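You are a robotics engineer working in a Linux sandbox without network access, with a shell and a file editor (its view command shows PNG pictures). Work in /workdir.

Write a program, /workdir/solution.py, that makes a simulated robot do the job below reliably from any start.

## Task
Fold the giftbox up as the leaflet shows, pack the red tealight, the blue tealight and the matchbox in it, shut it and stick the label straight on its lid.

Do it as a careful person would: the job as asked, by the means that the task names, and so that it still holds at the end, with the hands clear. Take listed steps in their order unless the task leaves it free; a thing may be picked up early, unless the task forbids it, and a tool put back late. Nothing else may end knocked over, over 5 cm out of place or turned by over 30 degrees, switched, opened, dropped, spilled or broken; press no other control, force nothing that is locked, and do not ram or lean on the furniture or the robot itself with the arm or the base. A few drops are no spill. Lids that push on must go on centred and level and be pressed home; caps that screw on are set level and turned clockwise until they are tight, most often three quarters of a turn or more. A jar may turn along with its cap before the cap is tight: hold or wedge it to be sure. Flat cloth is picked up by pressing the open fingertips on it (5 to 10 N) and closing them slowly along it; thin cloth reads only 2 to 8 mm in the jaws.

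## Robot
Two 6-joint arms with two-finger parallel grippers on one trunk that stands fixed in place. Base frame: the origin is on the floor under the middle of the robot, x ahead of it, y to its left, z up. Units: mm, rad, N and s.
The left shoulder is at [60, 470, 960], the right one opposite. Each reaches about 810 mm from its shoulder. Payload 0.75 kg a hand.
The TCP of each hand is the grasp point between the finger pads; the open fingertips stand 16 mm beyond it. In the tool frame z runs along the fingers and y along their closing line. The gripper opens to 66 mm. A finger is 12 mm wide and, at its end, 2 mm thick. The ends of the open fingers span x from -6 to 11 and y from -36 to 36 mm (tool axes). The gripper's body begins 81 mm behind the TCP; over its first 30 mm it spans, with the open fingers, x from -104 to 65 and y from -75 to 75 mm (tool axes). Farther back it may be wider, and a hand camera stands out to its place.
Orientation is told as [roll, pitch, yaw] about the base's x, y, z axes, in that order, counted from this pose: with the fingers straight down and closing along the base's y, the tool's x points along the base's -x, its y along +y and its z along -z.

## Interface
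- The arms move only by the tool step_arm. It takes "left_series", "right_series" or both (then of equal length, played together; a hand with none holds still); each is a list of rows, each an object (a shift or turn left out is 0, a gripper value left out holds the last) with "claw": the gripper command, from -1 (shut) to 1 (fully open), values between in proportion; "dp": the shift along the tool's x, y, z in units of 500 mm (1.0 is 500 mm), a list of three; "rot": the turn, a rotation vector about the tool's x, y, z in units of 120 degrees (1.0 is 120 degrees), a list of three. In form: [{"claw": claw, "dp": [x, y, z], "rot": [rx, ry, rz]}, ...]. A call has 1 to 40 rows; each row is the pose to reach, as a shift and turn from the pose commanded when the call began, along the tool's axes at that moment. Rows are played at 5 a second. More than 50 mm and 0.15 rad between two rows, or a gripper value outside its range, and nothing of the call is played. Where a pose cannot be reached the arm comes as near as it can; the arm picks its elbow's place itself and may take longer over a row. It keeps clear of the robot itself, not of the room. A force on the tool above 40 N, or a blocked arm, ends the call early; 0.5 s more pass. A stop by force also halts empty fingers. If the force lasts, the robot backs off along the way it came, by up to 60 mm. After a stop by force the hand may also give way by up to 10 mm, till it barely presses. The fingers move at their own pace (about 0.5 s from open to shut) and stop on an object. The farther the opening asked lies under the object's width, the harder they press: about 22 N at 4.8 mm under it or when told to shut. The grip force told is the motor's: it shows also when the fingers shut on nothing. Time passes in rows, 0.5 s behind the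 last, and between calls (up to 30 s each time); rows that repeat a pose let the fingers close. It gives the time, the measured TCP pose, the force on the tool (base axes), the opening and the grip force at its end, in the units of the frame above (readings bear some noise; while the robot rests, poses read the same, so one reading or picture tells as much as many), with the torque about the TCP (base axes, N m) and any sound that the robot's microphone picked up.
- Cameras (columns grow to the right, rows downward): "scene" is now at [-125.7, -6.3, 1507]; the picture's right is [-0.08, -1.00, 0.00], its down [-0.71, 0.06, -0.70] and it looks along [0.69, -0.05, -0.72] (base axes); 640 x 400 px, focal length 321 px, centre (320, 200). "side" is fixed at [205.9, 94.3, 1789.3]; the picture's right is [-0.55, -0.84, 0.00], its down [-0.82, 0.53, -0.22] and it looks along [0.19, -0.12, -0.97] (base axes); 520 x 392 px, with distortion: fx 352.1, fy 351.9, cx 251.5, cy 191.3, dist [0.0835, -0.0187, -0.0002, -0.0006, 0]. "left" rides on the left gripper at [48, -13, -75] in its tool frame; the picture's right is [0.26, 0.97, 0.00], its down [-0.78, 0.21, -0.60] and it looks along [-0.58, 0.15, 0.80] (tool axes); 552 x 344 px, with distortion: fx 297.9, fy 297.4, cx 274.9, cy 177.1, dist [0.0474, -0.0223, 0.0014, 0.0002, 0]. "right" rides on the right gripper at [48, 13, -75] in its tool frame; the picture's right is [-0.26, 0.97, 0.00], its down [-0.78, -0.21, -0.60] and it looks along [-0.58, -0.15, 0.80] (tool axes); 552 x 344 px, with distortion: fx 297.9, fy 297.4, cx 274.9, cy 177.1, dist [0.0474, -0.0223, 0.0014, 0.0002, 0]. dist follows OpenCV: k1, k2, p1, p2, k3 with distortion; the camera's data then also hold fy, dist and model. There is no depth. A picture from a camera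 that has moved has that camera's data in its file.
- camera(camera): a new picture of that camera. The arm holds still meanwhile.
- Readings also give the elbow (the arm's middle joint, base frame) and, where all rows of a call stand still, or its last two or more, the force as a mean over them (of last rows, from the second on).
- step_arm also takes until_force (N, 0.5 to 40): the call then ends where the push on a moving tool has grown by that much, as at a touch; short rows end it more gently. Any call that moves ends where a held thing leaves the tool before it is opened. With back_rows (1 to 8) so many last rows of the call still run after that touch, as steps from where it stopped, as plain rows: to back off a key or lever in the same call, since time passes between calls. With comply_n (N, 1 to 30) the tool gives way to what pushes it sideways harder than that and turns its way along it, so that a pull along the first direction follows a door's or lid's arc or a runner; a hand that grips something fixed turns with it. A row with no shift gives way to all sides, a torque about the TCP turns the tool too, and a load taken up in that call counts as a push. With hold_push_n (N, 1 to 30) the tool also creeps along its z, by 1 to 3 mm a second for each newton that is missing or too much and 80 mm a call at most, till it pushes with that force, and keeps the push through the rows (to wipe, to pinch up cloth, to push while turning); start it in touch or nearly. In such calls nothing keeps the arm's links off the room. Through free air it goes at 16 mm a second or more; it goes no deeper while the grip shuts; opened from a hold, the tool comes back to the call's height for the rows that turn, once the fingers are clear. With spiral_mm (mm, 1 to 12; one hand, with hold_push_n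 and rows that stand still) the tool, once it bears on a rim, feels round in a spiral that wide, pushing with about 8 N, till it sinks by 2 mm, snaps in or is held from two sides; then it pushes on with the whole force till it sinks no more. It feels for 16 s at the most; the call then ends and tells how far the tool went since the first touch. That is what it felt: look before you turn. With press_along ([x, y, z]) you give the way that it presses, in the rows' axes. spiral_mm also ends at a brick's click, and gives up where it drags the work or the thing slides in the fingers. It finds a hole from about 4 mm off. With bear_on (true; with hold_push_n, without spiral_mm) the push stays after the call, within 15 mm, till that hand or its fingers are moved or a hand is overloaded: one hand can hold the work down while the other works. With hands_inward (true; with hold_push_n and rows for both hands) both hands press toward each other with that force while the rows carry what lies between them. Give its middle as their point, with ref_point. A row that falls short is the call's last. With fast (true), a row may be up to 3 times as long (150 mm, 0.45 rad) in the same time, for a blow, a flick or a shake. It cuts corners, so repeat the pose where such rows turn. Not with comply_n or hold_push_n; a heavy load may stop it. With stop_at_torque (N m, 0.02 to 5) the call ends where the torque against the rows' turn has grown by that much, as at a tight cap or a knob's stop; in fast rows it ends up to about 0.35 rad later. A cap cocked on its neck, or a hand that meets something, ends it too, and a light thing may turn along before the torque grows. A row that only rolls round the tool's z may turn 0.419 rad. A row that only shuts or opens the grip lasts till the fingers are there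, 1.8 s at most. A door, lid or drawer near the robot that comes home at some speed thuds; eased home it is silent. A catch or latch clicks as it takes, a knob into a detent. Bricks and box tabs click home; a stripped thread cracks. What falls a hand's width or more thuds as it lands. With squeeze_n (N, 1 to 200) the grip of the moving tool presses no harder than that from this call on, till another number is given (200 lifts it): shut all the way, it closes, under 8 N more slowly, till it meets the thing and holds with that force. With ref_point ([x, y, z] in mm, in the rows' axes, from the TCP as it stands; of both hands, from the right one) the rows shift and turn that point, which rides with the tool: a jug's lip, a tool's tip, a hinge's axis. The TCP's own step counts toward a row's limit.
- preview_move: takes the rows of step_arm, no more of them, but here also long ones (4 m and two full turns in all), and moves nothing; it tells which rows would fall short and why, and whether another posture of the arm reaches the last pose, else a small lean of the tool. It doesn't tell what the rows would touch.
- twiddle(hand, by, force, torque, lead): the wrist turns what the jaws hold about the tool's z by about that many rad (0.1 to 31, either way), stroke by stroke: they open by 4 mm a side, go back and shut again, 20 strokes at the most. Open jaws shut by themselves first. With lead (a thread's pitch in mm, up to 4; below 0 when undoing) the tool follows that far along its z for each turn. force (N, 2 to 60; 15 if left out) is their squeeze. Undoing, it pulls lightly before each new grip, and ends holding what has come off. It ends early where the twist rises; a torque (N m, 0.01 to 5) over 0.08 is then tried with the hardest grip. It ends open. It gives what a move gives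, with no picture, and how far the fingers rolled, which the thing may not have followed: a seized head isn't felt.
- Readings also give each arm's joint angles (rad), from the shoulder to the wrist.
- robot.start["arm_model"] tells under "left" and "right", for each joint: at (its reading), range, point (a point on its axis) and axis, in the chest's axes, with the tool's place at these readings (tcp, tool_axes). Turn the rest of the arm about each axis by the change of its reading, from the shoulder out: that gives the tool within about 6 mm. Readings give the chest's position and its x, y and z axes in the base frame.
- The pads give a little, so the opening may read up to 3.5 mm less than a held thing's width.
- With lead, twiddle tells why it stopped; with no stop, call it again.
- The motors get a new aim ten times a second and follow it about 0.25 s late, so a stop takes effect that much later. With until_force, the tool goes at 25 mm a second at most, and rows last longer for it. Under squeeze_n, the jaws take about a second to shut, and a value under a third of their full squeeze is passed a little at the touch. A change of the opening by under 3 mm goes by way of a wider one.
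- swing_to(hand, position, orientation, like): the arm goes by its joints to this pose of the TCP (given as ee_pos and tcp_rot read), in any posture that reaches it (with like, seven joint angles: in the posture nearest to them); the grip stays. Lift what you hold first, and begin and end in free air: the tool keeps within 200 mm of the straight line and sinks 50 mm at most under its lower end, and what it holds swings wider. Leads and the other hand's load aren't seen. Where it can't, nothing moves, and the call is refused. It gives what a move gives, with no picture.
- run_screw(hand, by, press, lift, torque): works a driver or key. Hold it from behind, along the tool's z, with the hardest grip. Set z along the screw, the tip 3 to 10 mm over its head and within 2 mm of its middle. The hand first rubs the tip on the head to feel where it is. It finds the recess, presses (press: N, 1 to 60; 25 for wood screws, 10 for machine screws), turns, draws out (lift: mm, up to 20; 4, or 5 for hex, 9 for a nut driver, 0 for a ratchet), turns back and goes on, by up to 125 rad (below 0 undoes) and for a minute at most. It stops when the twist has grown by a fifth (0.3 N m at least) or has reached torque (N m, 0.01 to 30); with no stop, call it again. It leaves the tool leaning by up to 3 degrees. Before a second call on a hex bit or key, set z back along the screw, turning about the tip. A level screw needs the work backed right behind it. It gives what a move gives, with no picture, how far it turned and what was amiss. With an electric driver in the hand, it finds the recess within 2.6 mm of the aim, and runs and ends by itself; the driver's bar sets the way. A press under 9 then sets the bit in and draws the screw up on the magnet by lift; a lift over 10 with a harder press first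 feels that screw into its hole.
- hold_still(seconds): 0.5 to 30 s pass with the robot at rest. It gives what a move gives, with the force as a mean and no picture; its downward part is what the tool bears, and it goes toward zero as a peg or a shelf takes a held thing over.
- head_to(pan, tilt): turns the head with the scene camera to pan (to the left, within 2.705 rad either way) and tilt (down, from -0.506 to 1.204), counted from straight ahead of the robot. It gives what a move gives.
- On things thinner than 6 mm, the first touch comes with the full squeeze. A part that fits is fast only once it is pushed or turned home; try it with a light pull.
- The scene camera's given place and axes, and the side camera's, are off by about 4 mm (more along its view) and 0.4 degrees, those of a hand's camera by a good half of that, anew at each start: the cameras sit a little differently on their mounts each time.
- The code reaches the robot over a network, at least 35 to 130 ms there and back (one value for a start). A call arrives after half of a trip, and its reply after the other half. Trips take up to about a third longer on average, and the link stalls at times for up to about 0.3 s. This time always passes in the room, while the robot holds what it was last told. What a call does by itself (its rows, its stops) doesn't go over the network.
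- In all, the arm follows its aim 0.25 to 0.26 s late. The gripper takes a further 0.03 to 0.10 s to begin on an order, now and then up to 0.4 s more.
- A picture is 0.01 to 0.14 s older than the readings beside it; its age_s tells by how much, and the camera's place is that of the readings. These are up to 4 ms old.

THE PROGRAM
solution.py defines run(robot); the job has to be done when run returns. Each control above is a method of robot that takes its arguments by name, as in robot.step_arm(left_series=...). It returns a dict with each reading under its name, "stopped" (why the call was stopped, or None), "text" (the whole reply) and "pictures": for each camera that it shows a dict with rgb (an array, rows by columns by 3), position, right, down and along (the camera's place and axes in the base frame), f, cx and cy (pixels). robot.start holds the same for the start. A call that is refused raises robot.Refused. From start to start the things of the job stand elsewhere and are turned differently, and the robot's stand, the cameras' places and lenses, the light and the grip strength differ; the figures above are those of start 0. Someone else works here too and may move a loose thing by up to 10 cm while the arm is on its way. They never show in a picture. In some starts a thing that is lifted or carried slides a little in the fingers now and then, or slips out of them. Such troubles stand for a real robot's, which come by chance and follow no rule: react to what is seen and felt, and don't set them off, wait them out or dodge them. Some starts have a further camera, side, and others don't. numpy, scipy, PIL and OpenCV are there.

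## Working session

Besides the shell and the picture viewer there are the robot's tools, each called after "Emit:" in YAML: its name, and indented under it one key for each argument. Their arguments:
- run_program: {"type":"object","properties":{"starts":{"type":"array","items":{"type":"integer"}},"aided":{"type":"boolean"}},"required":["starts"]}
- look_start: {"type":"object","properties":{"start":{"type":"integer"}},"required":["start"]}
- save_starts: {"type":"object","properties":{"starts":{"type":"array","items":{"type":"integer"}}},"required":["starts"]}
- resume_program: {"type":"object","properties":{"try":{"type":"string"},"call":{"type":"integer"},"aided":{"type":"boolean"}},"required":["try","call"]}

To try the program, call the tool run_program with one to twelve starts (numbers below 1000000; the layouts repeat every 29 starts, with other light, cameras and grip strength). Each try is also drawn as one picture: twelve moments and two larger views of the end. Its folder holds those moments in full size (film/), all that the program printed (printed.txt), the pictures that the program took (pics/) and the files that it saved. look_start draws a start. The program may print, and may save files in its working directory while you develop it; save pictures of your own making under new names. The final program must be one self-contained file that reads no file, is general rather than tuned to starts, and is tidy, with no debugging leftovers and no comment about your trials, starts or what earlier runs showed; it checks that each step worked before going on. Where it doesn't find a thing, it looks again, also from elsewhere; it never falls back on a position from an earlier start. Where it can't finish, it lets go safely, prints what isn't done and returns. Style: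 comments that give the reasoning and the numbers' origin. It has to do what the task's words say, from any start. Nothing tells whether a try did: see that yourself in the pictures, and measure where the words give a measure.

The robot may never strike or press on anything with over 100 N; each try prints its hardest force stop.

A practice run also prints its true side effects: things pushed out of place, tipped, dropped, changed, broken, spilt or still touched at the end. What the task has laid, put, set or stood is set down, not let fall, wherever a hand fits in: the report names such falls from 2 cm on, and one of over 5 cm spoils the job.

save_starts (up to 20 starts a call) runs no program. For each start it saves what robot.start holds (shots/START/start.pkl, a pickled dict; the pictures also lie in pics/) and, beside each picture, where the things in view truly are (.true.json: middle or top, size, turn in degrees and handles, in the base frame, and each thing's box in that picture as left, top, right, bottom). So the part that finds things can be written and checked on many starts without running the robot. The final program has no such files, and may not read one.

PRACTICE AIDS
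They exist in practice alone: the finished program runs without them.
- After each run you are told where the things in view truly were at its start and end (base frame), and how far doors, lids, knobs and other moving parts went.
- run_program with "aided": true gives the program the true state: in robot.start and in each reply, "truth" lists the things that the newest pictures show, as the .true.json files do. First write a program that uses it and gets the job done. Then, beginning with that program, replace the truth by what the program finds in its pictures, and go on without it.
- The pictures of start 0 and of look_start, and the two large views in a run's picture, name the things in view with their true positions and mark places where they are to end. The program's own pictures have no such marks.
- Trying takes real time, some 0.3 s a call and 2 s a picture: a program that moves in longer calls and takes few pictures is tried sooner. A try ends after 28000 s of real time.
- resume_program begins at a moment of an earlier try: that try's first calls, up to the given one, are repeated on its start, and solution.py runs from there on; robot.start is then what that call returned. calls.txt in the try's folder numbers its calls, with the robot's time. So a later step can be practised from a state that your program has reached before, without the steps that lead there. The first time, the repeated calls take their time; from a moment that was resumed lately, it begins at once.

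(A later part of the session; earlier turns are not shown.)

```bash
cd /workdir/dev; cat devlib.py; cat mk.sh
```

```text
import pickle, time
np.set_printoptions(linewidth=200,suppress=True,precision=1)
SHORT={'giftbox ':'','right ':'R','left ':'L',' wall':'','outer':'out','inner':'in','front':'f','back':'b',' ear':'ear','lid wing':'wing',' flap':''}
def short(n):
    for a,b in SHORT.items(): n=n.replace(a,b)
    return n
def tstate(r):
    o=[]
    for t in r.get('truth',[]):
        if t['name']=='giftbox': o.append('box %s %.0f t%s'%(np.array(t['centre']).astype(int),t['yaw'],t['tilt']))
        elif 'now' in t and abs(t['now'])>0.35: o.append(('%s %.0f' if abs(t['now'])>9 else '%s %.1f')%(short(t['name']),t['now']))
    return ', '.join(sorted(o))
class DevRig(Worker):
    def __init__(s,robot): s.log=[]; s.n=0; s.truth={short(t['name']):dict(t,n=0) for t in robot.start.get('truth',[])}; super().__init__(robot)
    def call(s,name,**k):
        r=super().call(name,**k); s.n+=1
        s.log.append(dict(name=name,n=s.n,r={a:b for a,b in r.items() if a!='pictures'}))
        for t in r.get('truth',[]): s.truth[short(t['name'])]=t; t['n']=s.n
        if name=='camera': pickle.dump(dict(cam=k['camera'],pic=r['pictures'][k['camera']],arms=s.arms,head=s.head_error,truth=s.truth,box=s.box),open('view_%03d.pkl'%s.n,'wb'))
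        if r['stopped']: print('   STOP',s.n,r['stopped'][:110])
        for l in r['text'].split('\n'):
            if l.split(':')[0].replace('left_','').replace('right_','') not in('time_s','ee_pos','tcp_rot','contact_force','torque','opening','grasp_force','joint angles','elbow','chest position','chest axes','head pan, tilt','mean force','taken','stops so far') and 'joints allow' not in l and not l.startswith('stopped'): print('   TEXT',s.n,l[:160])
        return r
    def pic(s,*cams):
        for c in cams: r=s.call('camera',camera=c)
        return r
    def show(s,tag,B=None,hands=HANDS):
        o='%d %s t%.0f '%(s.n,tag,s.reply['time_s'])
        for h in hands:
            a=s.arms[h]; p=apply(a.pose,TIP); m=-s.miss(h); F=a.force
            if B is not None: p=apply(inverse(B),p); m=B[:3,:3].T@m; F=B[:3,:3].T@F
            o+='%s%s e%s F%s o%.1f/%.0f '%(h[0],p,m,np.round(F).astype(int),a.opening,s.reply[h+'_grasp_force'])
        print(o,'|',tstate(s.log[-1]['r'] if s.log else s.reply))
    def note(s,*w): print('  ',s.n,*w)
    def save(s,name='state'):
        d={k:v for k,v in s.__dict__.items() if k not in('robot','log','reply') and not callable(v)}
        pickle.dump(d,open('%s_%d.pkl'%(name,s.n),'wb')); print('SAVED',name,s.n)
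    def load(s,path):
        s.__dict__.update(pickle.load(open(path,'rb')))
        for a in s.arms.values(): a.band=np.clip(a.band,.6*a.BAND,1.5*a.BAND)
    def dump(s): pickle.dump(dict(log=s.log,start=s.robot.start),open('log.pkl','wb'))
def load_cal4(rig):
    C=pickle.load(open('/workdir/dev/cal4.pkl','rb'))
    for h,a in rig.arms.items():
        x=C[h]['x']; a.error=np.r_[x[:6]/200,x[12:15],x[15:17]/500,-x[19:23]/200*GS]; a.goal=a.pose
GS=-1
def aim(p,along,xdir,point=TIP):
    z=unit(along); x=unit(np.asarray(xdir,float)-z*np.dot(z,xdir)); R=np.column_stack([x,np.cross(z,x),z])
    return frame(R,np.asarray(p,float)-R@point)
def ang(g,name):
    for t in g.log[-1]['r'].get('truth',[]):
        if short(t['name'])==name: return t['now']
    return float('nan')
def boxframe(g,old=None):
    for t in (g.log[-1]['r'] if g.log else g.reply).get('truth',[]):
        if t['name']=='giftbox': return frame(rz(t['yaw']*DEG),(*t['centre'][:2],748))
    return old
def sweep(g,B,hand,state,name,spot,angles,leans,opening,finger,force,speed=60,extra=(0,0,0),**opt):
    keys=[]
    for a in angles:
        P=panel_poses({**state,name:a})[name]; T=touch(P,name,spot,lean_at(leans,a),opening,finger)
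        keys.append((B@T,claw_for(opening),B[:3,:3]@(P[:3,2]*(force(a) if callable(force) else force)+extra)))
    g.move({hand:keys},speed=speed,**opt); return keys
def pin(g,B,hand,xy,lean,force=22,opening=0,high=60):
    H=lambda z:B@tip_at((*xy,z),lean)
    g.move({hand:[(H(high),claw_for(opening)),H(13)]},free=True); g.settle(hand)
    g.move({hand:[H(4),(H(4),None,np.array([0,0,-force]))]},speed=30); return H
def flap_under(g,B,hand,Y):
    s=MIRROR[hand]; F=lambda x,y,z:B[:3,:3]@np.array([x,y,z],float)
    def P(x,z,roll=12,op=66): return B@aim((s*x,Y,z),(-s*np.sin(roll*DEG),0,-np.cos(roll*DEG)),(0,-1,0),np.array([4.5,-op/2*s,16.]))
    g.move({hand:[(P(220,40),1),P(220,10)]},free=True); g.settle(hand)
    N=6
    g.move({hand:[P(220,1),(P(220,1),1,F(0,0,-4)),(P(213,1),1,F(-s*2,0,-4)),(P(213,1),1,F(-s*N,0,-3)),(P(213,1),1,F(-s*N,0,-3))]},speed=20)
    g.move({hand:[(P(213,7),1,F(-s*N,0,0)),P(213,7),P(222,7)]},speed=20); g.show('lifted',B,[hand])
    g.move({hand:[P(222,7,30),P(221,1,30),(P(220,1,30),1,F(0,0,-3))]},speed=60)
    g.move({hand:[(P(208,1,30),1,F(-2*s,0,-3))]},speed=20); g.show('under',B,[hand])
    return P
def overlay(model,view,reach=3,S=1.0,flip=False):
    im=cv2.resize(view.rgb.clip(0,255).astype(np.uint8)[:,:,::-1],None,fx=S,fy=S,interpolation=cv2.INTER_CUBIC)
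    _,_,uv,_,backed=model.edges(view); m=model.match(view,reach); ok=(m.weight>0)&(abs(m.misses(model.poses()))<1.5)
    for p,b,o,e in zip(uv,backed,ok,m.expected):
        c=(128,128,128) if not e else ((255,255,0) if b else (0,255,255)) if o else ((255,0,0) if b else (0,0,255))
        cv2.circle(im,tuple(np.round(((p+.5)*S-.5)*8).astype(int)),8,c,-1,cv2.LINE_AA,3)
    return im[::-1,::-1].copy() if flip else im
def tile(ims,cols,out='/workdir/pics/a.png'):
    H=max(i.shape[0] for i in ims);W=max(i.shape[1] for i in ims); M=np.zeros((H*((len(ims)+cols-1)//cols),W*cols,3),np.uint8)
    for k,i in enumerate(ims): M[k//cols*H:k//cols*H+i.shape[0],k%cols*W:k%cols*W+i.shape[1]]=i
    cv2.imwrite(out,M)

import sys,types,copyreg
_m=types.ModuleType('devsol'); sys.modules['devsol']=_m
for _k,_v in list(globals().items()):
    if isinstance(_v,type) and _v.__module__==globals().get('__name__','builtins'): _v.__module__='devsol'; setattr(_m,_k,_v)
def true_things(g):
    T=g.truth
    if 'label' in T: g.room.solids['feeder']=apply(frame(rz(T['label']['yaw']*DEG),(*T['label']['centre'][:2],MAT)),np.vstack([shell((-60,60),(-7,111),(0,75)),shell((-38,38),(-31,0),(70,77))]))
    for k in('red tealight','blue tealight','matchbox'):
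        if k in T: g.room.solids[k]=shell((-25,25),(-25,25),(0,22))+[*T[k]['centre'][:2],MAT]
def grip(skew,Y,out=0,al=70,d=24):
    PT=panel_poses({('top',-1):10,('inner',-1):al-10})['inner',-1]
    u=PT[:3,:3]@[-np.cos(skew*DEG),np.sin(skew*DEG),0]; n=PT[:3,2]
    R=np.column_stack([np.cross(n,-u),n,-u]); R=R if R[1,0]<0 else R*[-1,-1,1]
    return frame(R,apply(PT,[-168-d,Y,1])+u*out-R@[4.5,0,12])
def roll(a,y,G,lift=0):
    p=np.array([0,y,1.]); R=rx(a*DEG); return frame(R,p-R@p+R@[0,0,lift])@G
def regrip(g,A,B):
    g.move({LEFT:[(A,claw_for(12)),A,A,B]},speed=100); g.settle(LEFT,1.5,2); g.move({LEFT:[(B,-1),B,B]}); g.show('regrip',g.box.frame,[LEFT])
def dpin(g,xy,lean,force=22,hand=RIGHT,opening=0):
    H=lambda z:g.box.frame@tip_at((*xy,z),mirrored(lean,MIRROR[hand]))
    g.travel(hand,H(22),claw_for(opening)); g.move({hand:[H(10)]},free=True); g.settle(hand)
    g.move({hand:[H(4),(H(4),None,np.array([0,0,-force]))]},speed=30); g.show('pin',g.box.frame,[hand])
def unpin(g,hand=RIGHT):
    T=g.arms[hand].goal; g.move({hand:[T,shifted(T,[0,0,18])]},speed=60)
def skey(g,hand,crease,panel,spot,a,leans,opening=0,finger=0,off=0,push=0,inward=0,side=-1,dx=0):
    s=MIRROR[hand]; P=panel_poses({**g.box.angles,crease:a})[panel]; B=g.box.frame
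    T=touch(P,panel,spot,mirrored(lean_at(leans,a),s),opening,finger*s,side)
    way=P[:3,:3]@[*PANELS[panel][2],0]
    return (B@shifted(T,side*P[:3,2]*off+[dx,0,0]),claw_for(opening),B[:3,:3]@(-side*P[:3,2]*push-way*inward))
def arc(a,b,step=8): return np.linspace(a,b,int(abs(b-a)/step)+2)[1:]
_cm=camera_mount
def camera_mount(hand,reply): return _cm(hand,reply) if hand in reply['pictures'] else None
def dgaps(g,hand,T,o,angles,name=None,finger=0):
    out={}; P=panel_poses(angles,g.box.frame); C={n:apply(P[n],PANEL_POINTS[n]) for n in P}
    C['other']=g.room.obstacles(hand,box=False,without=list(g.room.solids)); C.update(g.room.solids)
    for n,p in C.items():
        p=((p-T[:3,3])@T[:3,:3]).astype(np.float32); p=p[(np.abs(p-[-20,0,-100])<[115,100,140]).all(1)]
        if not len(p): continue
        d=body_distance(hand,p).min()
        if n!=name: d=min(d,finger_distance(p,o).min())
        elif finger: d=min(d,FINGER.distance(p*[1,-finger,1]-[0,o/2,0]).min())
        out[n]=d-1
    pts=apply(T,hand_shell(hand,o)); out['deck']=np.max(pts[:,::2]-DECK,axis=1).min()-10; out['mat']=pts[:,2].min()-MAT
    out['strain']=10-10*strain(g.arms[hand],T)
    return out
def dstroke(g,hand,crease,panel,spot,angles,leans,opening=0,finger=0,push=0,speed=70,side=-1,tag=None,**opt):
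    keys=[skey(g,hand,crease,panel,spot,a,leans,opening,finger,push=push,side=side) for a in angles]; worst={}
    for a,k in zip(angles,keys):
        for n,d in dgaps(g,hand,k[0],opening,{**g.box.angles,crease:a},panel,finger*MIRROR[hand]).items():
            if d<worst.get(n,(4,))[0]: worst[n]=(round(float(d)),round(a))
    r=g.move({hand:keys},speed=speed,**opt); g.box[crease]=angles[-1]
    g.show(tag or '%s %d'%(crease,angles[-1]),g.box.frame,[hand])
    if worst: print('      close',worst)
    return r
def tsync(g,*names):
    t=g.truth['giftbox']; g.box.place[:]=np.r_[np.array(t['centre'][:2])+g.offset[:2],(t['yaw']+g.offset[2])*DEG]
TN={'f':'front','b':'back','lid':'lid','tuck':'tuck'}
for _s,_c in((-1,'L'),(1,'R')):
    TN.update({_c+'out':('outer',_s),_c+'wall top':('top',_s),_c+'in':('inner',_s),_c+'fear':('front ear',_s),_c+'bear':('back ear',_s),_c+'wing':('wing',_s)})
def async_(g):
    for k,n in TN.items():
        if k in g.truth and g.truth[k]['n']>=g.n-1: g.box[n]=g.truth[k]['now']
    for s in 'LR':
        for k,n,y in((s+'bear','back',46),(s+'fear','front',-46)):
            if k in g.truth and g.truth[k]['n']>=g.n-1 and g.truth[n[0]]['n']<g.n-1 and 'pivot' in g.truth[k]:
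                ax=np.array(g.truth[k]['axis']); g.box[n]=np.degrees(np.arctan2(abs(ax[2]),np.sign(y)*ax[0]*np.sign(ax[2])))
def chain(s,outer,total,share=.3): return {('outer',s):outer,('top',s):total*share,('inner',s):total*(1-share)}
def sidehand(s,lean,skew,spin=0): return ry(s*lean*DEG)@rx(skew*DEG)@orient(0,0,s*spin)
def sidekey(s,outer,total,lean,opening,finger,d=28,Y=-8,skew=12,share=.3,off=0,out=0,spin=0):
    """finger: 0 pinch, +1 outer finger's pad edge on the outer face, -1 inner finger's"""
    P=panel_poses(chain(s,outer,total,share))['inner',s]; R=sidehand(s,lean,skew,spin); pt=apply(P,[s*(168+d+out),Y,1 if finger==0 else -off])
    ydir=np.sign(R[0,1]*s)
    T=frame(R,pt-R@(TIP+[np.sign(skew)*min(4,abs(skew)/3)*np.cos(spin*DEG),finger*ydir*opening/2,0]))
    if finger==1:   # the wall's end may meet the pad before the tip meets the wall
        gap=(apply(inverse(T),apply(P,[s*213.4,Y,0]))[1]*ydir-opening/2)
        if gap>0: T=shifted(T,R[:,1]*ydir*gap)
    return T
def dkeys(g,hand,items,touching,speed=60,tag='',**opt):
    """items: (T in box frame, opening, angles[, push])"""
    worst={}; B=g.box.frame
    for k,it in enumerate(items):
        for n,d in dgaps(g,hand,B@it[0],max(it[1],0),{**g.box.angles,**it[2]}).items():
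            if n not in touching and d<worst.get(n,(9,))[0]: worst[n]=(round(float(d)),k)
    r=g.move({hand:[(B@it[0],claw_for(it[1]),B[:3,:3]@np.array(it[3],float) if len(it)>3 else None) for it in items]},speed=speed,**opt)
    for n,a in items[-1][2].items(): g.box[n]=a
    g.show(tag,B,[hand])
    if worst: print('      close',worst)
    return r
_ts=tstate
def only(*keys):
    global tstate
    tstate=lambda r:', '.join(x for x in _ts(r).split(', ') if x.startswith(keys))
def padkey(s,outer,total,lean,opening,e,Y=0,skew=0,share=.5,end=215):
    """outer finger's pad touching the flap's end e from the tip"""
    P=panel_poses(chain(s,outer,total,share))['inner',s]; R=sidehand(s,lean,skew); ydir=np.sign(R[0,1]*s)
    return frame(R,apply(P,[s*end,Y,0])-R@(TIP+[0,ydir*(opening/2+.07*e),-e]))
def dear(g,hand,name,y,leans,top=142,hold=10):
    s=MIRROR[hand]; n=(name,s); S=(n,n,(s*146,y)); B=g.box.frame; F=lambda x,y,z:B[:3,:3]@np.array([x,y,z],float)
    g.travel(hand,shifted(skey(g,hand,*S,0,leans,off=8)[0],F(s*25,0,15)),-1); g.move({hand:[skey(g,hand,*S,0,leans,off=8)]},free=True); g.settle(hand)
    dstroke(g,hand,*S,arc(0,top),leans,speed=80)
    g.call('hold_still',seconds=hold)
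    dstroke(g,hand,*S,arc(top,65),leans,speed=100); g.box[n]=86
    g.move({hand:[shifted(g.arms[hand].goal,F(s*15,0,50))]})
def jaw(s,x,z,lean,w,skew=0,finger=1,spin=0,Y=0):
    """pad edge (lowest corner) of the outer (1) or inner (-1) finger at x,z"""
    R=sidehand(s,lean,skew,spin); ydir=np.sign(R[0,1]*s)
    return frame(R,np.array([s*x,Y,z])-R@(TIP+[-np.sign(R[2,0])*min(4.7,abs(skew)),finger*ydir*w/2,0]))
def dnudge(g,hand):
    s=MIRROR[hand]; B=g.box.frame; F=lambda x,y,z:B[:3,:3]@np.array([x,y,z],float)
    for S,leans,a0,up in(((('front','front',(s*100,-84))),{0:(20,-18,150)},62,F(0,-5,40)),(('back',('wing',s),(s*136,150)),{0:(35,15,0)},62,F(s*40,0,10))):
        T=skey(g,hand,*S,a0,leans)[0]
        g.travel(hand,shifted(T,up),-1); g.move({hand:[T]},free=True)
        dstroke(g,hand,*S,arc(a0,94),leans,speed=60); dstroke(g,hand,*S,arc(94,70),leans,speed=60); g.box[S[0]]=83
        g.move({hand:[shifted(g.arms[hand].goal,up)]})
def dcrease(g,hand,skew=22):
    s=MIRROR[hand]; B=g.box.frame; side=[(n,s) for n in('outer','top','inner')]
    g.travel(hand,B@tip_at((s*190,0,70),(s*12,0,0)),1)
    flap_under(g,B,hand,0)
    dkeys(g,hand,[(padkey(s,a,t,30,o,e),o,chain(s,a,t,.5)) for a,t,e,o in((7,6,8,56),(13,11,8,46),(18,18,10,38))],side,speed=40,tag='lift')
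    for x,z,l,w,k,a,t in((190,22,30,32,.2,18,18),(178,4,30,29,.4,18,18),(174,2.5,15,24,.7,8,55),(172,2.5,0,20,1,1,77),(170,6,-10,18,1,1,88)):
        dkeys(g,hand,[(jaw(s,x,z,l,w,k*skew),w,chain(s,a,t,.9))],side,speed=50,tag='bend %d'%l)
    g.call('hold_still',seconds=8); g.show('held',B,[hand])
def dstraddle(g,hand,a0,t0,save=False,sh=.9):
    s=MIRROR[hand]; B=g.box.frame; side=[(n,s) for n in('outer','top','inner','front ear','back ear')]; F=lambda x,y,z:B[:3,:3]@np.array([x,y,z],float)
    share=lambda t:min(.9,90/t) if sh>.5 else np.interp(t,[110,180],[.1,.5])
    def at(o,t,d): 
        P=panel_poses(chain(s,o,t,share(t)))['inner',s]; p=apply(P,[s*(168+d),0,0]); return s*p[0],p[2],-P[:3,2]
    def key(o,t,d,lean,w,skew,spin,off=0):
        x,z,n=at(o,t,d)
        if w is None: w=(117.5-x)/np.cos(lean*DEG)
        return shifted(jaw(s,x,z,lean,w,skew,-1,spin),n*off),w,chain(s,o,t,share(t))
    T=key(a0,t0,34,22,56,8,165,25)[0]
    g.travel(hand,B@shifted(T,[0,0,15]),claw_for(56)); g.move({hand:[B@key(a0,t0,34,22,56,8,165,12)[0]]},free=True); g.settle(hand); g.show('hover',B,[hand])
    for u in(.3,.6,.8,1):
        dkeys(g,hand,[key(a0+(80-a0)*min(1,u*1.15),t0+(100-t0)*u**1.5,34,22-2*u,56,8+6*u,165)],side,tag='push %.1f'%u,free=True)
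    dkeys(g,hand,[key(90,90,26,20,None,14,165)],side,tag='close',speed=30)
    if save: g.save()
    for t,d,l in((105,26,18),(120,26,15),(135,27,12),(150,29,8),(165,32,4),(173,34,2),(180,36,0)):
        dkeys(g,hand,[key(90,t,d,l,None,22-l*.4,180-l*.75)],side,speed=25,tag='down %d'%t)
    T=g.arms[hand].goal
    g.move({hand:[(T,-1)]*15}); g.show('squeeze',B,[hand]); g.pic(hand)
    if save: g.save()
    g.move({hand:[(T,claw_for(20))]*4}); g.show('open',B,[hand])
    g.move({hand:[shifted(T,F(0,-25,70))]}); g.pic('scene'); g.show('up',B,[hand])
#!/bin/bash
cd /workdir/dev; (echo "import os; os.environ[\"OMP_NUM_THREADS\"]=os.environ[\"OPENBLAS_NUM_THREADS\"]=\"1\""; cat p[0-9]*_*.py devlib.py $1) > ../solution.py; python3 -m py_compile ../solution.py
```

```bash
cd /workdir/dev; cat p6_sight.py
```

```text
# ---------------------------------------------------------------- seeing

MAT = 748.0                              # height of the green board's top over the floor


def camera_pose(picture):
    axes = Rotation.from_matrix(np.array([picture["right"], picture["down"], picture["along"]]).T)
    return frame(axes.as_matrix(), picture["position"])


def sample(image, uv, border=0):
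    """An image's values at the pixel positions uv (rows by columns by 2)."""
    return cv2.remap(image, uv.astype(np.float32), None, cv2.INTER_LINEAR, borderValue=border)


class View:
    """One picture, sorted by colour. `place()` gives the camera's pose by the present calibration.

    log(R B / G^2) hardly changes with light or colour cast: it is 0.35 on the pink card, -0.6 on
    the green mat, 1.3 on the red tealight and 0 on all that is white, grey or black.
    """

    def __init__(self, picture, place):
        self.place = place
        self.lens = np.array([picture["f"], picture.get("fy", picture["f"])])
        self.centre = np.array([picture["cx"], picture["cy"]])
        self.dist = np.array(picture.get("dist", np.zeros(5)), float)
        self.rgb = cv2.GaussianBlur(picture["rgb"].astype(np.float32), (0, 0), 0.7)
        red, green, blue = np.log(self.rgb + 3).transpose(2, 0, 1)
        self.magenta, self.warmth = red + blue - 2 * green, red - blue
        least = np.interp(self.rgb[..., 0], [235, 250], [0.17, 0.06])                   # overexposed card pales
        self.card = (self.magenta > least) & (self.magenta < 0.8) & (self.rgb[..., 0] > 80)
        self.blind = (self.rgb.max(2) < 95) & (self.magenta > -0.25) & ~self.card       # robot, feeder
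        self.slope = np.dstack([cv2.Sobel(self.rgb[..., 0], cv2.CV_32F, 1 - k, k) / 8 for k in (0, 1)])

    def pixels(self, points):
        """Where points, given in the camera's axes, show in the picture."""
        x, y = np.moveaxis(np.clip(points[..., :2] / np.maximum(points[..., 2:], 1), -1.6, 1.6), -1, 0)
        k1, k2, p1, p2, k3 = self.dist
        r = np.minimum(x * x + y * y, 1.6)                  # the lens model holds within the picture only
        gain = 1 + r * (k1 + r * (k2 + r * k3))
        return np.stack([x * gain + 2 * p1 * x * y + p2 * (r + 2 * x * x),
                         y * gain + 2 * p2 * x * y + p1 * (r + 2 * y * y)], -1) * self.lens + self.centre

    def project(self, points):
        return self.pixels(apply(inverse(self.place()), points))

    def rays(self, uv):
        flat = cv2.undistortPoints(((uv - self.centre) / self.lens).reshape(-1, 1, 2), np.eye(3), self.dist)
        return np.c_[flat[:, 0], np.ones(len(flat))]

    def hide(self, solid):
        """Disregard what a convex solid (corners in the camera's axes) covers."""
        points = np.vstack([np.linspace(a, b, 8) for a in solid for b in solid])
        uv = self.pixels(points[points[:, 2] > 8])
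        mask = cv2.fillConvexPoly(np.zeros(self.card.shape, np.uint8), cv2.convexHull(uv.astype(np.int32)), 1)
        mask = (cv2.dilate(mask, np.ones((13, 13), np.uint8)) > 0) & (self.rgb.max(2) < 125)
        self.blind |= mask
        self.card &= ~mask

    def find_edges(self, uv, normal, reach, fits):
        """From each point, the way along its normal to the nearest edge that `fits` (nan if none).

        `fits` is given a function that samples an image so many pixels beyond the candidates.
        """
        steps = np.arange(-reach - 1, reach + 2)
        line = uv[:, None] + steps[:, None] * normal[:, None]
        slope = sample(self.slope, line)
        across = np.abs((slope * normal[:, None]).sum(2))
        good = (across > 0.8 * np.linalg.norm(slope, axis=2)) & (across > 1.5 + 0.012 * sample(self.rgb, line)[..., 0])
        good &= fits(lambda image, by, border=0: sample(image.astype(np.float32), line + by * normal[:, None], border))
        before, peak, after = across[:, :-2], across[:, 1:-1], across[:, 2:]
        good = good[:, 1:-1] & (peak > before) & (peak >= after)
        good &= peak > 0.4 * ndimage.maximum_filter1d(peak * good, 9, axis=1)
        exact = steps[1:-1] + 0.5 * (before - after) / np.minimum(before - 2 * peak + after, -1e-6)
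        best = np.where(good, np.abs(exact), np.inf).argmin(1)
        rows = np.arange(len(uv))
        return np.where(good[rows, best], exact[rows, best], np.nan)

    def sight_planes(self, uv, normal):
        """Normals of the planes through the camera and the edges that run through uv."""
        planes = np.cross(self.rays(uv), self.rays(uv + normal @ [[0, 1], [-1, 0]]))
        return planes * self.lens[0] / np.linalg.norm(planes[:, :2], axis=1)[:, None]


def rim_samples():
    """Points 4 mm apart on all panels' rims: the panel's number, the point, the way outward."""
    rows = []
    for number, (_, _, _, outline) in enumerate(PANELS.values()):
        corners = np.array(outline, float)
        for a, b in zip(corners, np.roll(corners, -1, 0)):
            count = int(np.linalg.norm(b - a) / 4)
            outward = unit([b[1] - a[1], a[0] - b[0]]) if count else np.zeros(2)
            outward *= np.sign(outward @ (a - corners.mean(0)))
            rows += [(number, *(a + (b - a) * (k + 0.5) / count), *outward) for k in range(count)]
    rows = np.array(rows)
    x, y = np.abs(rows[:, 1]), rows[:, 2]
    rows = rows[~((x < 13) & (y < -90)) & ~((x > 210) & (np.abs(y) < 13))]       # the thumb notch, the tabs
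    flat = np.zeros(len(rows))
    return rows[:, 0].astype(int), np.c_[rows[:, 1:3], flat], np.c_[rows[:, 3:5], flat]


NAMES = list(PANELS)
RIM_PANEL, RIM_POINT, RIM_OUTWARD = rim_samples()
PANEL_SIDES = [ConvexHull(panel[3]).equations for panel in PANELS.values()]


class Box:
    """The giftbox as last seen: `place` (x, y, yaw) on the mat and the angles of its creases."""

    def __init__(self, place):
        self.place = np.array(place, float)
        self.folds = np.zeros(len(NAMES))

    def __getitem__(self, name):
        return self.folds[NAMES.index(name)]

    def __setitem__(self, name, angle):
        self.folds[NAMES.index(name)] = angle

    @property
    def angles(self):
        return dict(zip(NAMES, self.folds))

    @property
    def frame(self):
        return frame(rz(self.place[2]), [*self.place[:2], MAT])

    def poses(self):
        return np.array(list(panel_poses(self.angles, self.frame).values()))

    def edges(self, view):
        """Rim points that the view can show: panel, point, pixel, normal, and if card lies behind."""
        poses = inverse(view.place()) @ self.poses()
        R, origin = poses[RIM_PANEL, :3, :3], poses[RIM_PANEL, :3, 3]
        point, outward = np.einsum("nij,nj->ni", R, RIM_POINT) + origin, np.einsum("nij,nj->ni", R, RIM_OUTWARD)
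        along = np.cross(R[:, :, 2], outward)
        aside = np.cross(along, point)
        aside *= (np.sign((aside * outward).sum(1) + 1e-9) / np.linalg.norm(aside, axis=1))[:, None]
        # Of the card's two faces, the one whose rim shows farther out makes the edge.
        upper = CARD * ((aside * R[:, :, 2]).sum(1) > 0)[:, None]
        point = point + upper * R[:, :, 2]
        uv = view.pixels(point)
        normal = (view.pixels(point + along) - uv) @ [[0, 1], [-1, 0]]
        length = np.linalg.norm(normal, axis=1)
        normal *= (np.sign(((view.pixels(point + aside) - uv) * normal).sum(1)) / np.maximum(length, 1e-9))[:, None]
        beyond = point + 2.5 * aside
        first = np.full(len(point), np.inf)                 # depth of the first card on the ray just beyond the rim
        for pose, sides in zip(poses, PANEL_SIDES):
            eye, ray = -pose[:3, 3] @ pose[:3, :3], beyond @ pose[:3, :3]
            share = (CARD / 2 - eye[2]) / np.where(np.abs(ray[:, 2]) < 1e-6, 1e-6, ray[:, 2])
            hit = ((eye[:2] + share[:, None] * ray[:, :2]) @ sides[:, :2].T + sides[:, 2]).max(1) < 0.5
            flush = np.abs(eye[2] + point @ pose[:3, 2] - CARD / 2) < 4      # the card runs on: no edge shows
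            first = np.where(hit & (share > 0), np.minimum(first, share * point[:, 2] * ~flush), first)
        keep = (point[:, 2] > 30) & (first > point[:, 2] + 9) & (length * point[:, 2] > 0.25 * view.lens[0])
        keep &= (uv > 5).all(1) & (uv < np.array(view.card.shape[::-1]) - 6).all(1)
        return RIM_PANEL[keep], (RIM_POINT + upper * [0, 0, 1])[keep], uv[keep], normal[keep], np.isfinite(first[keep])

    def match(self, view, reach):
        """Pair the rim points with edges in the picture."""
        panel, point, uv, normal, backed = self.edges(view)
        if not len(uv):
            return Match(view, panel, point, point, np.zeros(0), np.zeros(0), np.zeros(0, bool))

        def fits(at):
            return ((at(view.card, -2.5) > 0.6) & (at(view.blind, 3, 1) < 0.3)
                    & ((at(view.card, 2.5) > 0.5) == backed[:, None]))

        way = view.find_edges(uv, normal, reach, fits)
        hidden = sample(view.blind.astype(np.float32), uv[:, None] + np.array([[-3], [3]]) * normal[:, None]).max(1) > 0.3
        # Card against card shows only by shading, and by either face's rim: it counts for less.
        weight = np.where(backed, 0.3, 1.0)
        planes = view.sight_planes(uv + np.nan_to_num(way)[:, None] * normal, normal)
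        return Match(view, panel, point, planes, weight * np.isfinite(way), weight * ~hidden, backed)


class Match:
    """Model points and the planes of sight that they should lie in."""

    def __init__(self, view, panel, point, planes, weight, expected, backed):
        self.view, self.panel, self.point, self.planes = view, panel, point, planes
        self.weight, self.expected, self.backed = weight, expected, backed

    def misses(self, poses):
        """In pixels."""
        poses = (inverse(self.view.place()) @ poses)[self.panel]
        seen = np.einsum("nij,nj->ni", poses[:, :3, :3], self.point) + poses[:, :3, 3]
        return (seen * self.planes).sum(1) / seen[:, 2]


def fit(model, views, unknowns, reaches=(20, 12, 6, 4, 3)):
    """Adjust unknowns until the model's edges lie on the pictures' edges.

    An unknown is (array, expected value, spread); the array is changed in place, except where
    the spread is 0. Returns the last matches.
    """
    free = [(array, k, mean[k], spread[k]) for array, mean, spread in unknowns for k in np.flatnonzero(spread)]
    for reach in reaches:
        matches = [model.match(view, reach) for view in views]
        # Neighbouring points share their errors, so ten of them count as one of 1 px.
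        weight = np.concatenate([match.weight for match in matches]) / 10

        def misses():
            poses = model.poses()
            return np.concatenate([match.misses(poses) for match in matches])

        miss, slopes = misses(), []
        for array, k, _, spread in free:
            array[k] += 0.01 * spread
            slopes.append((misses() - miss) / 0.01)
            array[k] -= 0.01 * spread
        slopes = np.array(slopes)
        off, step = np.array([(array[k] - mean) / spread for array, k, mean, spread in free]), np.zeros(len(free))
        for scale in np.array([1, 0.5, 0.3, 0.3]) * reach:
            weighted = slopes * weight / (1 + ((miss + step @ slopes) / scale) ** 2)
            step = -np.linalg.solve(weighted @ slopes.T + np.eye(len(free)), weighted @ miss + off)
        for (array, k, _, spread), change in zip(free, step):
            array[k] += change * spread
    return matches


def agreement(model, matches, within=1.5):
    """The share of the edges that should show which do show where the model has them."""
    poses = model.poses()
    found = sum((match.weight * (np.abs(match.misses(poses)) < within)).sum() for match in matches)
    return found / max(sum(match.expected.sum() for match in matches), 10)


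def from_above(view, image, height, x, y, border=0):
    """An image laid on the level plane at `height`: rows follow the base's x, columns its y."""
    grid = np.stack(np.meshgrid(x, y, [height], indexing="ij"), -1)[:, :, 0]
    return sample(image.astype(np.float32), view.project(grid), border)


def find_blank(view):
    """The flat blank, by sliding its shape over the card-coloured part of the table, or None."""
    cell = 4.0
    x, y = np.arange(0, 900, cell), np.arange(-600, 600, cell)
    seen = from_above(view, np.where(view.card, 1, np.where(view.blind, 0, -1)), MAT + CARD, x, y)
    best = (0, None)
    for yaw in np.arange(-180, 180, 4) * DEG:
        shape = np.zeros((141, 141), np.float32)
        for _, _, _, outline in PANELS.values():
            cv2.fillConvexPoly(shape, np.rint(np.array(outline) @ rz(yaw)[1::-1, :2].T / cell + 70).astype(np.int32), 1)
        scores = cv2.matchTemplate(seen, 2 * shape - cv2.dilate(shape, np.ones((9, 9))), cv2.TM_CCORR) / shape.sum()
        row, column = np.unravel_index(scores.argmax(), scores.shape)
        if scores.max() > best[0]:
            best = (scores.max(), (x[row + 70], y[column + 70], yaw))
    if best[0] < 0.6:
        return None
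    box = Box(best[1])
    fit(box, [view], [(box.place, box.place.copy(), np.array([10, 10, 5 * DEG]))], (6, 4, 3, 2))
    return box


def hand_view(arm, picture):
    q = arm.q.copy()
    view = View(picture, lambda: arm.camera_at(q))
    finger = np.maximum(FINGER.corners, [-99, -99, -55]) + [0, arm.opening / 2, 0]
    for side in (1, -1):
        view.hide(apply(inverse(arm.mount), finger * [1, side, 1]))
    return view


def camera_mount(hand, reply):
    """The hand camera's pose in tool axes, as the robot tells it."""
    axes = Rotation.from_euler("xyz", reply[hand + "_tcp_rot"]).as_matrix() @ DOWN
    return frame(axes.T @ camera_pose(reply["pictures"][hand])[:3, :3], [47.8, 12.8 * MIRROR[hand], -74.4])
```

```bash
cd /workdir/dev; for f in e21 e24 e31 e33 e34 e36 e38; do echo "#### $f"; cat $f.py; done; tail -40 ../runs/051_start13/printed.txt | cut -c1-260
```

```text
#### e21
def run(robot):
    g=DevRig(robot); true_things(g)
    for h in HANDS: g.rest(h)
    g.call('head_to',pan=0,tilt=0.88); v=g.view('scene'); g.room.box=find_blank(v); true_things(g); print(g.box.place[:2],g.box.place[2]/DEG,g.truth['giftbox']['centre'])
    for h in HANDS:
        print(h,g.calibrate(h),g.arms[h].error[:6]/DEG,g.arms[h].error[6:9]); g.rest(h)
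    g.save(); B=g.box.frame
    F=lambda x,y,z:B[:3,:3]@np.array([x,y,z],float)
    dpin(g,(20,0),(25,0,0))
    g.travel(LEFT,B@tip_at((-190,0,60),(-12,0,0)),1)
    P=flap_under(g,B,LEFT,0)
    g.move({LEFT:[(P(205,2,30,o),o/33-1) for o in(56,46,36,28,22,18,18)]+[(P(205+(181-205)*t,2+24*t,30,18*(1-t)),18*(1-t)/33-1) for t in np.linspace(0,1,7)]},speed=60); g.show('pinch',B,[LEFT])
    g.move({LEFT:[B@grip(0,0,d=26),B@grip(0,0,d=26,al=85)]},speed=40); g.show('steep',B,[LEFT]); g.save()
    G=grip(15,15,al=85); regrip(g,B@grip(0,0,d=26,al=85),B@G)
    g.box['top',-1]=10; g.box['inner',-1]=75
    unpin(g); dpin(g,(20,-75),(10,0,150),24)
    for a in(15,26,34,42,50):
        g.move({LEFT:[B@roll(a,-46,G,2)]},speed=60); g.show('roll %d'%a,B,[LEFT])
    g.pic('scene')
    g.move({LEFT:[B@roll(35,-46,G),B@roll(22,-46,G)]},speed=80); g.show('down',B,[LEFT])
    unpin(g)
    g.move({LEFT:[B@roll(10,-46,G),B@roll(0,-46,G)]},speed=80); g.show('flat',B,[LEFT]); g.box['front']=22
    dpin(g,(50,25),(20,0,120))
    T=g.arms[LEFT].goal
    g.move({LEFT:[(T,1),T,T,shifted(T,F(-10,0,0)),shifted(T,F(-10,0,50))]},speed=80); g.show('let go',B,[LEFT]); g.pic('scene','left','right')
    g.save()
#### e24
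def run(robot):
    g=DevRig(robot); g.load('/workdir/runs/027_start13/state_57.pkl'); B=g.box.frame; g.offset=np.r_[g.box.place[:2]-[386.4,-19],g.box.place[2]/DEG+90]
    F=lambda x,y,z:B[:3,:3]@np.array([x,y,z],float)
    G=grip(15,15,al=85); regrip(g,B@grip(0,0,d=26,al=85),B@G)
    g.box['top',-1]=10; g.box['inner',-1]=75
    unpin(g); g.box.place[1]+=60; B=g.box.frame
    g.move({LEFT:[B@G]},speed=50); g.show('dragged',B,[LEFT]); g.pic('scene')
    dpin(g,(50,-75),(5,-10,0),24)
    g.move({LEFT:[B@roll(a,-46,G,2) for a in arc(0,52)]},speed=80); g.call('hold_still',seconds=8); g.show('roll',B,[LEFT])
    g.move({LEFT:[B@roll(a,-46,G) for a in arc(52,28)]},speed=80); g.show('down',B,[LEFT])
    unpin(g)
    g.move({LEFT:[B@roll(a,-46,G) for a in arc(28,0)]},speed=80); g.show('flat',B,[LEFT]); g.box['front']=26
    dpin(g,(85,78),(37,10,10),26)
    G1=grip(-42,-15,al=85); regrip(g,B@G,B@G1); G=G1
    g.move({LEFT:[B@roll(-a,46,G,2) for a in arc(0,62)]},speed=80); g.show('roll',B); g.pic('scene'); g.call('hold_still',seconds=15); g.show('roll',B,[LEFT])
    g.move({LEFT:[B@roll(-a,46,G) for a in arc(62,36)]},speed=80); g.show('down',B,[LEFT])
    T=g.arms[RIGHT].goal; g.move({RIGHT:[T,shifted(T,F(8,0,15)),shifted(T,F(90,0,90))]},speed=90)
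    g.move({LEFT:[B@roll(-a,46,G) for a in arc(36,0)]},speed=80); g.show('flat',B,[LEFT]); g.box['back']=34
    dpin(g,(42,18),(20,0,-40),26)
    T=g.arms[LEFT].goal
    g.move({LEFT:[(T,1),T,T,shifted(T,F(-10,0,0)),shifted(T,F(-10,0,50))]},speed=80); g.show('let go',B,[LEFT]); g.box['top',-1]=2; g.box['inner',-1]=45; g.pic('scene')
    g.save(); tsync(g); B=g.box.frame
    leans={22:(13,-22,93),50:(17,-15,93),75:(20,-12,92),100:(20,-10,92),142:(20,-10,92)}
    S=('front','front',(-35,-84)); T=skey(g,LEFT,*S,24,leans,34,1)[0]
    g.travel(LEFT,shifted(T,F(0,-6,25)),claw_for(34)); g.move({LEFT:[shifted(T,F(0,-6,0))]},free=True); g.settle([LEFT])
    g.move({LEFT:[T]},speed=30)
    dstroke(g,LEFT,*S,arc(24,145),leans,34,1,2.3); g.call('hold_still',seconds=25); g.show('held',B,[LEFT])
    dstroke(g,LEFT,*S,arc(145,72),leans,34,1,0,90)
    g.move({LEFT:[shifted(g.arms[LEFT].goal,F(0,0,40))]},speed=80); g.show('up',B,[LEFT]); g.box['front']=85; g.pic('scene','left')
    g.save(); tsync(g); B=g.box.frame
    leans={16:(55,-6,89),30:(58,-5,86),60:(55,10,64),90:(32,18,66),120:(17,10,63),143:(12,7,64)}
    S=('back','tuck',(-92,195))
    g.travel(LEFT,skey(g,LEFT,*S,30,leans,off=10,dx=-70)[0],-1); g.move({LEFT:[skey(g,LEFT,*S,30,leans,off=10)]},free=True); g.settle([LEFT])
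    dstroke(g,LEFT,*S,arc(30,52),leans); dstroke(g,LEFT,*S,arc(52,42),leans)
    unpin(g); dpin(g,(190,0),(20,0,60),28); g.save()
    a=42
    for b in(60,90,120,145): dstroke(g,LEFT,*S,arc(a,b),leans,speed=100); a=b
    g.pic('scene'); g.call('hold_still',seconds=25); g.show('held',B,[LEFT])
    dstroke(g,LEFT,*S,arc(a,72),leans,speed=100); g.pic('scene'); g.save()
#### e31
def run(robot):
    g=DevRig(robot); g.load('/workdir/runs/035_start13/state_158.pkl'); tsync(g); B=g.box.frame
    F=lambda x,y,z:B[:3,:3]@np.array([x,y,z],float)
    g.box['back']=76; g.box['front']=78; g.box['inner',-1]=40; g.box['front ear',-1]=93; g.box['back ear',-1]=88
    only('box','Rin','Rout','Rwall','Rfear','Rbear','f ','b ')
    s=1; hand=RIGHT; side=[(n,s) for n in('outer','top','inner','front ear','back ear')]
    unpin(g); g.rest(RIGHT); dpin(g,(-80,8),(0,-20,180),24,LEFT); g.save()
    dear(g,hand,'back ear',67,{0:(38,15,1),35:(40,-8,2),70:(17,-11,2),105:(5,-21,-19),142:(7,-31,-29)})
    dear(g,hand,'front ear',-67,{0:(3,-17,134),50:(10,-12,142),100:(22,-4,149),142:(19,3,153)}); g.save()
    g.travel(hand,B@tip_at((190,0,70),(12,0,0)),1)
    flap_under(g,B,hand,0); g.save()
    K=lambda outer,total,lean,o,f,**k:(sidekey(s,outer,total,lean,o,f,**k),o,chain(s,outer,total,k.get('share',.3)))
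    for a,t,e,o in((7,6,8,56),(13,11,8,46),(20,14,11,38),(30,14,15,30),(42,14,20,30)):
        dkeys(g,hand,[(padkey(s,a,t,30,o,e),o,chain(s,a,t,.5))],side,speed=40,tag='lift %d'%a)
    for a,t,l,k,sh in((58,12,24,8,.5),(75,12,16,18,.5),(90,15,10,25,.5),(92,35,10,27,.7),(92,60,10,27,.85),(92,92,12,27,.9)):
        dkeys(g,hand,[K(a,t,l,30,1,share=sh,skew=k,Y=0,d=27)],side,speed=50,tag='push %d %d'%(a,t))
    g.pic('scene'); g.save()
#### e33
def run(robot):
    g=DevRig(robot); g.load('/workdir/runs/041_start13/state_183.pkl'); tsync(g); B=g.box.frame
    F=lambda x,y,z:B[:3,:3]@np.array([x,y,z],float)
    only('box','Rin','Rout','Rwall','Rfear','Rbear','f ','b ')
    s=1; hand=RIGHT; side=[(n,s) for n in('outer','top','inner','front ear','back ear')]
    K=lambda outer,total,lean,o,f,**k:(sidekey(s,outer,total,lean,o,f,**k),o,chain(s,outer,total,k.get('share',.3)))
    dnudge(g,hand); g.save()
    dcrease(g,hand); g.save()
    dkeys(g,hand,[K(0,72,18,o,1,share=.95,skew=14,Y=0,d=24) for o in(16,10,4,4)],side,tag='cage')
    for o,l,k in((20,12,14),(40,3,18),(60,-7,23),(74,-12,27)):
        dkeys(g,hand,[K(o,90-l-o,l,4,1,share=.95,skew=k,Y=0,d=24)],side,tag='raise %d'%o)
    g.call('hold_still',seconds=5)
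    dkeys(g,hand,[K(o,90-l-o,l,4,1,share=.95,skew=k,Y=0,d=24) for o,l,k in((60,-7,23),(45,0,20))],side,tag='back')
    dkeys(g,hand,[K(45,45,0,20,0,share=.95,skew=20,Y=0,d=24,out=v) for v in(0,40)],side,tag='off'); g.pic('scene'); g.show('rest',B); g.save()
#### e34
def run(robot):
    g=DevRig(robot); g.load('/workdir/runs/043_start13/state_218.pkl'); tsync(g); B=g.box.frame
    only('box','Rin','Rout','Rwall','Rfear','Rbear','f ','b ')
    for a in g.arms.values(): print(a.trim/DEG*10,a.band/a.BAND)
    g.box['outer',1]=29; g.box['top',1]=33; g.box['inner',1]=11
    dstraddle(g,RIGHT,29,44,True); g.save()
#### e36
def run(robot):
    g=DevRig(robot); g.load('/workdir/runs/044_start13/state_237.pkl'); g.n=245
    for a in g.arms.values(): a.take(robot.start); a.band=a.BAND.copy(); a.trim*=0
    a=g.arms[RIGHT]; a.drag[:]=0; a.claw=claw_for(20); a.goal=a.pose; a.command=a.command_for(a.q); a.adrift=True
    g.truth['giftbox']['centre']=[396,39,749]; tsync(g); B=g.box.frame
    F=lambda x,y,z:B[:3,:3]@np.array([x,y,z],float)
    only('box','Lin','Lout','Lwall','Lfear','Lbear','f ','b ')
    g.move({RIGHT:[shifted(a.goal,F(0,-25,70))]})
    for n,v in(('outer',90),('top',85),('inner',95)): g.box[n,1]=v
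    unpin(g,LEFT); g.rest(LEFT); dpin(g,(75,8),(0,-20,180),24,RIGHT); g.save()
    s=-1; hand=LEFT; side=[(n,s) for n in('outer','top','inner')]
    K=lambda outer,total,lean,o,f,**k:(sidekey(s,outer,total,lean,o,f,**k),o,chain(s,outer,total,k.get('share',.3)))
    g.travel(hand,B@K(0,42,30,30,1,out=30,share=.05,skew=0,Y=0,off=4)[0],claw_for(30)); g.settle(hand)
    dkeys(g,hand,[K(0,42,28,30,1,share=.05,skew=0,Y=0,off=4,d=26),K(0,60,28,30,1,share=.05,skew=0,Y=0,d=26)]+[K(0,62,28,o,1,share=.05,skew=0,Y=0,d=26) for o in(22,14,8,3.5,3.5)],side,tag='cage')
    for o,l,k in((20,18,5),(40,7,14),(60,-3,22),(75,-9,26),(86,-13,29)):
        dkeys(g,hand,[K(o,98-l-o,l,3.5,1,share=.15,skew=k,Y=0,d=26)],side,tag='raise %d'%o)
    g.call('hold_still',seconds=8)
    dkeys(g,hand,[K(o,98-l-o,l,3.5,1,share=.1,skew=k,Y=0,d=26) for o,l,k in((75,-3,24),(60,8,18))],side,tag='back')
    dkeys(g,hand,[K(55,25,14,20,0,share=.1,skew=14,Y=0,d=26),K(55,25,14,20,0,share=.1,skew=14,Y=0,d=26,out=40)],side,tag='off')
    g.box['outer',s]=48; g.box['top',s]=2; g.box['inner',s]=34; g.save()
    dstraddle(g,LEFT,48,34,True,.1); g.save()
#### e38
def run(robot):
    g=DevRig(robot); g.load('/workdir/runs/044_start13/state_237.pkl'); B=g.box.frame; T=g.arms[RIGHT].goal
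    g.move({RIGHT:[(T,-1)]*10}); g.show('rows',B)
    time.sleep(3); g.move({RIGHT:[(T,-1)]}); g.show('sleep',B)
    g.call('hold_still',seconds=2); g.show('hold',B)
    g.move({RIGHT:[(T,-.5)]*6}); g.show('open',B)
255 pin t537 r[74.7  8.2  5.4] e[-0.3  0.2  1.4] F[ 5 -4 20] o0.0/24  | b 82, box [396  39 749] -90 t0, f 84
SAVED state 255
257 cage t542 l[-181.2   -0.1   24.3] e[-1.6 -0.1 -0.3] F[0 0 2] o2.8/0  | Lbear 88, Lin 51, Lout 4.0, Lwall top 3.8, box [397  39 749] -90 t0, f 84
258 raise 20 t543 l[-168.6   -0.    43.1] e[-0.2 -1.7 -2.5] F[-2 -1 -4] o3.0/2  | Lbear 88, Lin 54, Lout 21, Lwall top 5.3, box [397  39 749] -90 t0
259 raise 40 t545 l[-155.1    1.2   59.1] e[-0.8 -2.7 -2.9] F[-1 -1 -4] o3.0/1  | Lbear 88, Lin 45, Lout 41, Lwall top 3.9, box [397  39 749] -90 t0
260 raise 60 t546 l[-136.2    2.8   73.1] e[-0.5 -0.9 -0.3] F[-4 -3  0] o3.0/1  | Lbear 88, Lin 33, Lout 64, Lwall top 0.9, box [397  39 749] -90 t0
261 raise 75 t548 l[-122.1    3.4   76.8] e[-1.7 -0.2 -1.2] F[-5 -3  0] o3.2/1  | Lbear 88, Lin 29, Lout 76, box [397  39 749] -90 t0
262 raise 86 t548 l[-110.1    3.6   77.9] e[-1.3  0.1 -1.1] F[-5 -2  2] o3.3/2  | Lbear 89, Lin 24, Lout 87, Lwall top -1.1, box [397  39 749] -90 t0
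264 back t559 l[-142.3    3.8   72.2] e[-1.1 -0.  -1.4] F[ 3  3 -2] o3.2/1  | Lbear 88, Lin 28, Lout 61, Lwall top -1.8, box [397  39 749] -90 t0
265 off t561 l[-156.6    2.7  108.4] e[ 0.7 -1.2 -1.2] F[ 0  1 -3] o20.2/0  | Lin 35, Lwall top -0.4, b 82, box [397  40 749] -90 t0, f 84
SAVED state 265
270 hover t572 l[-193.1   -2.7   61.1] e[ 1.1 -0.1  0.4] F[ 1 -1 -2] o56.3/0  | Lin 35, Lout 50, Lwall top -0.4, b 82, box [397  40 749] -90 t0, f 84
271 push 0.3 t573 l[-159.7   -2.6   67.1] e[ 1.7  0.1 -1.2] F[-3 -2  1] o56.0/0  | Lbear 88, Lin 44, Lout 63, Lwall top 1.7, box [397  40 749] -90 t0
272 push 0.6 t574 l[-134.5   -3.5   64.1] e[ 1.7 -0.9 -0.3] F[-2 -2  2] o56.0/0  | Lbear 88, Lin 51, Lout 79, Lwall top 3.3, box [397  40 749] -90 t0
273 push 0.8 t575 l[-120.2   -3.3   54.9] e[ 1.3 -0.6  0.2] F[-3 -2  2] o56.1/0  | Lbear 89, Lin 63, Lout 87, Lwall top 6.1, box [397  40 749] -90 t0
274 push 1.0 t576 l[-114.    -3.3   43.9] e[ 2.5 -0.7  0.9] F[-3 -2  2] o56.1/0  | Lbear 89, Lin 79, Lout 90, Lwall top 10, box [397  40 749] -90 t0
      close {'strain': (8, 0)}
275 close t577 l[-106.1   -1.    45.6] e[-2.  -1.6 -3. ] F[-4 -4  2] o30.7/1  | Lbear 97, Lin 86, Lout 91, Lwall top 8.3, box [397  40 749] -90 t0
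SAVED state 275
276 down 105 t578 l[-105.4    1.8   43.5] e[-1.   0.7  0.8] F[-5 -3  4] o30.3/1  | Lbear 101, Lin 91, Lout 92, Lwall top 10, box [397  40 749] -90 t0
277 down 120 t580 l[-106.1    4.3   37.3] e[-0.9  2.4 -0.1] F[-4 -4  2] o27.9/1  | Lbear 102, Lin 108, Lout 92, Lwall top 8.8, box [398  40 749] -90 t0
278 down 135 t582 l[-107.9    4.6   32.6] e[-1.6  2.   0.7] F[-3 -3  2] o23.0/2  | Lbear 96, Lin 126, Lout 91, Lwall top 7.9, box [398  40 749] -90 t0
279 down 150 t585 l[-109.9    4.8   26.8] e[-2.2  1.4  0.5] F[-2 -1  2] o20.5/1  | Lbear 89, Lin 134, Lout 90, Lwall top 14, box [398  40 749] -90 t0
   STOP 280 stopped in row 5 (left hand): the held thing left the tool; the commanded pose is now the measured one
280 down 165 t587 l[-110.1    4.8   21.8] e[0. 0. 0.] F[ 2  2 -1] o17.0/3  | Lbear 90, Lin 136, Lout 90, Lwall top 20, box [398  40 749] -90 t0
   STOP 281 stopped in row 3 (left hand): the held thing left the tool; the commanded pose is now the measured one
281 down 173 t588 l[-112.3    5.9   21.1] e[0. 0. 0.] F[2 0 1] o14.8/0  | Lbear 90, Lin 131, Lout 90, Lwall top 34, box [399  40 749] -90 t0, f 84
   STOP 282 stopped in row 3 (left hand): the held thing left the tool; the commanded pose is now the measured one
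282 down 180 t589 l[-114.     5.7   17.2] e[0. 0. 0.] F[2 1 0] o8.2/2  | Lbear 90, Lin 126, Lout 90, Lwall top 50, box [400  40 749] -90 t0, f 84
      close {'floor': (9, 0)}
283 squeeze t593 l[-114.8    5.5   17.2] e[-0.8 -0.2  0. ] F[1 1 0] o5.0/29  | Lbear 90, Lin 127, Lout 90, Lwall top 53, box [401  40 749] -90 t0, f 84
SAVED state 284
285 open t594 l[-113.8    5.8   17.3] e[0.2 0.1 0.1] F[ 2  1 -1] o20.4/0  | Lfear 89, Lin 122, Lout 90, Lwall top 42, box [401  41 749] -90 t0, f 84
287 up t596 l[-114.6  -20.1   88.7] e[-0.5 -0.7  1.5] F[ 3  3 -2] o20.4/0  | Lfear 89, Lin 77, Lout 52, Lwall top 27, box [398  46 749] -89 t0
SAVED state 287
```

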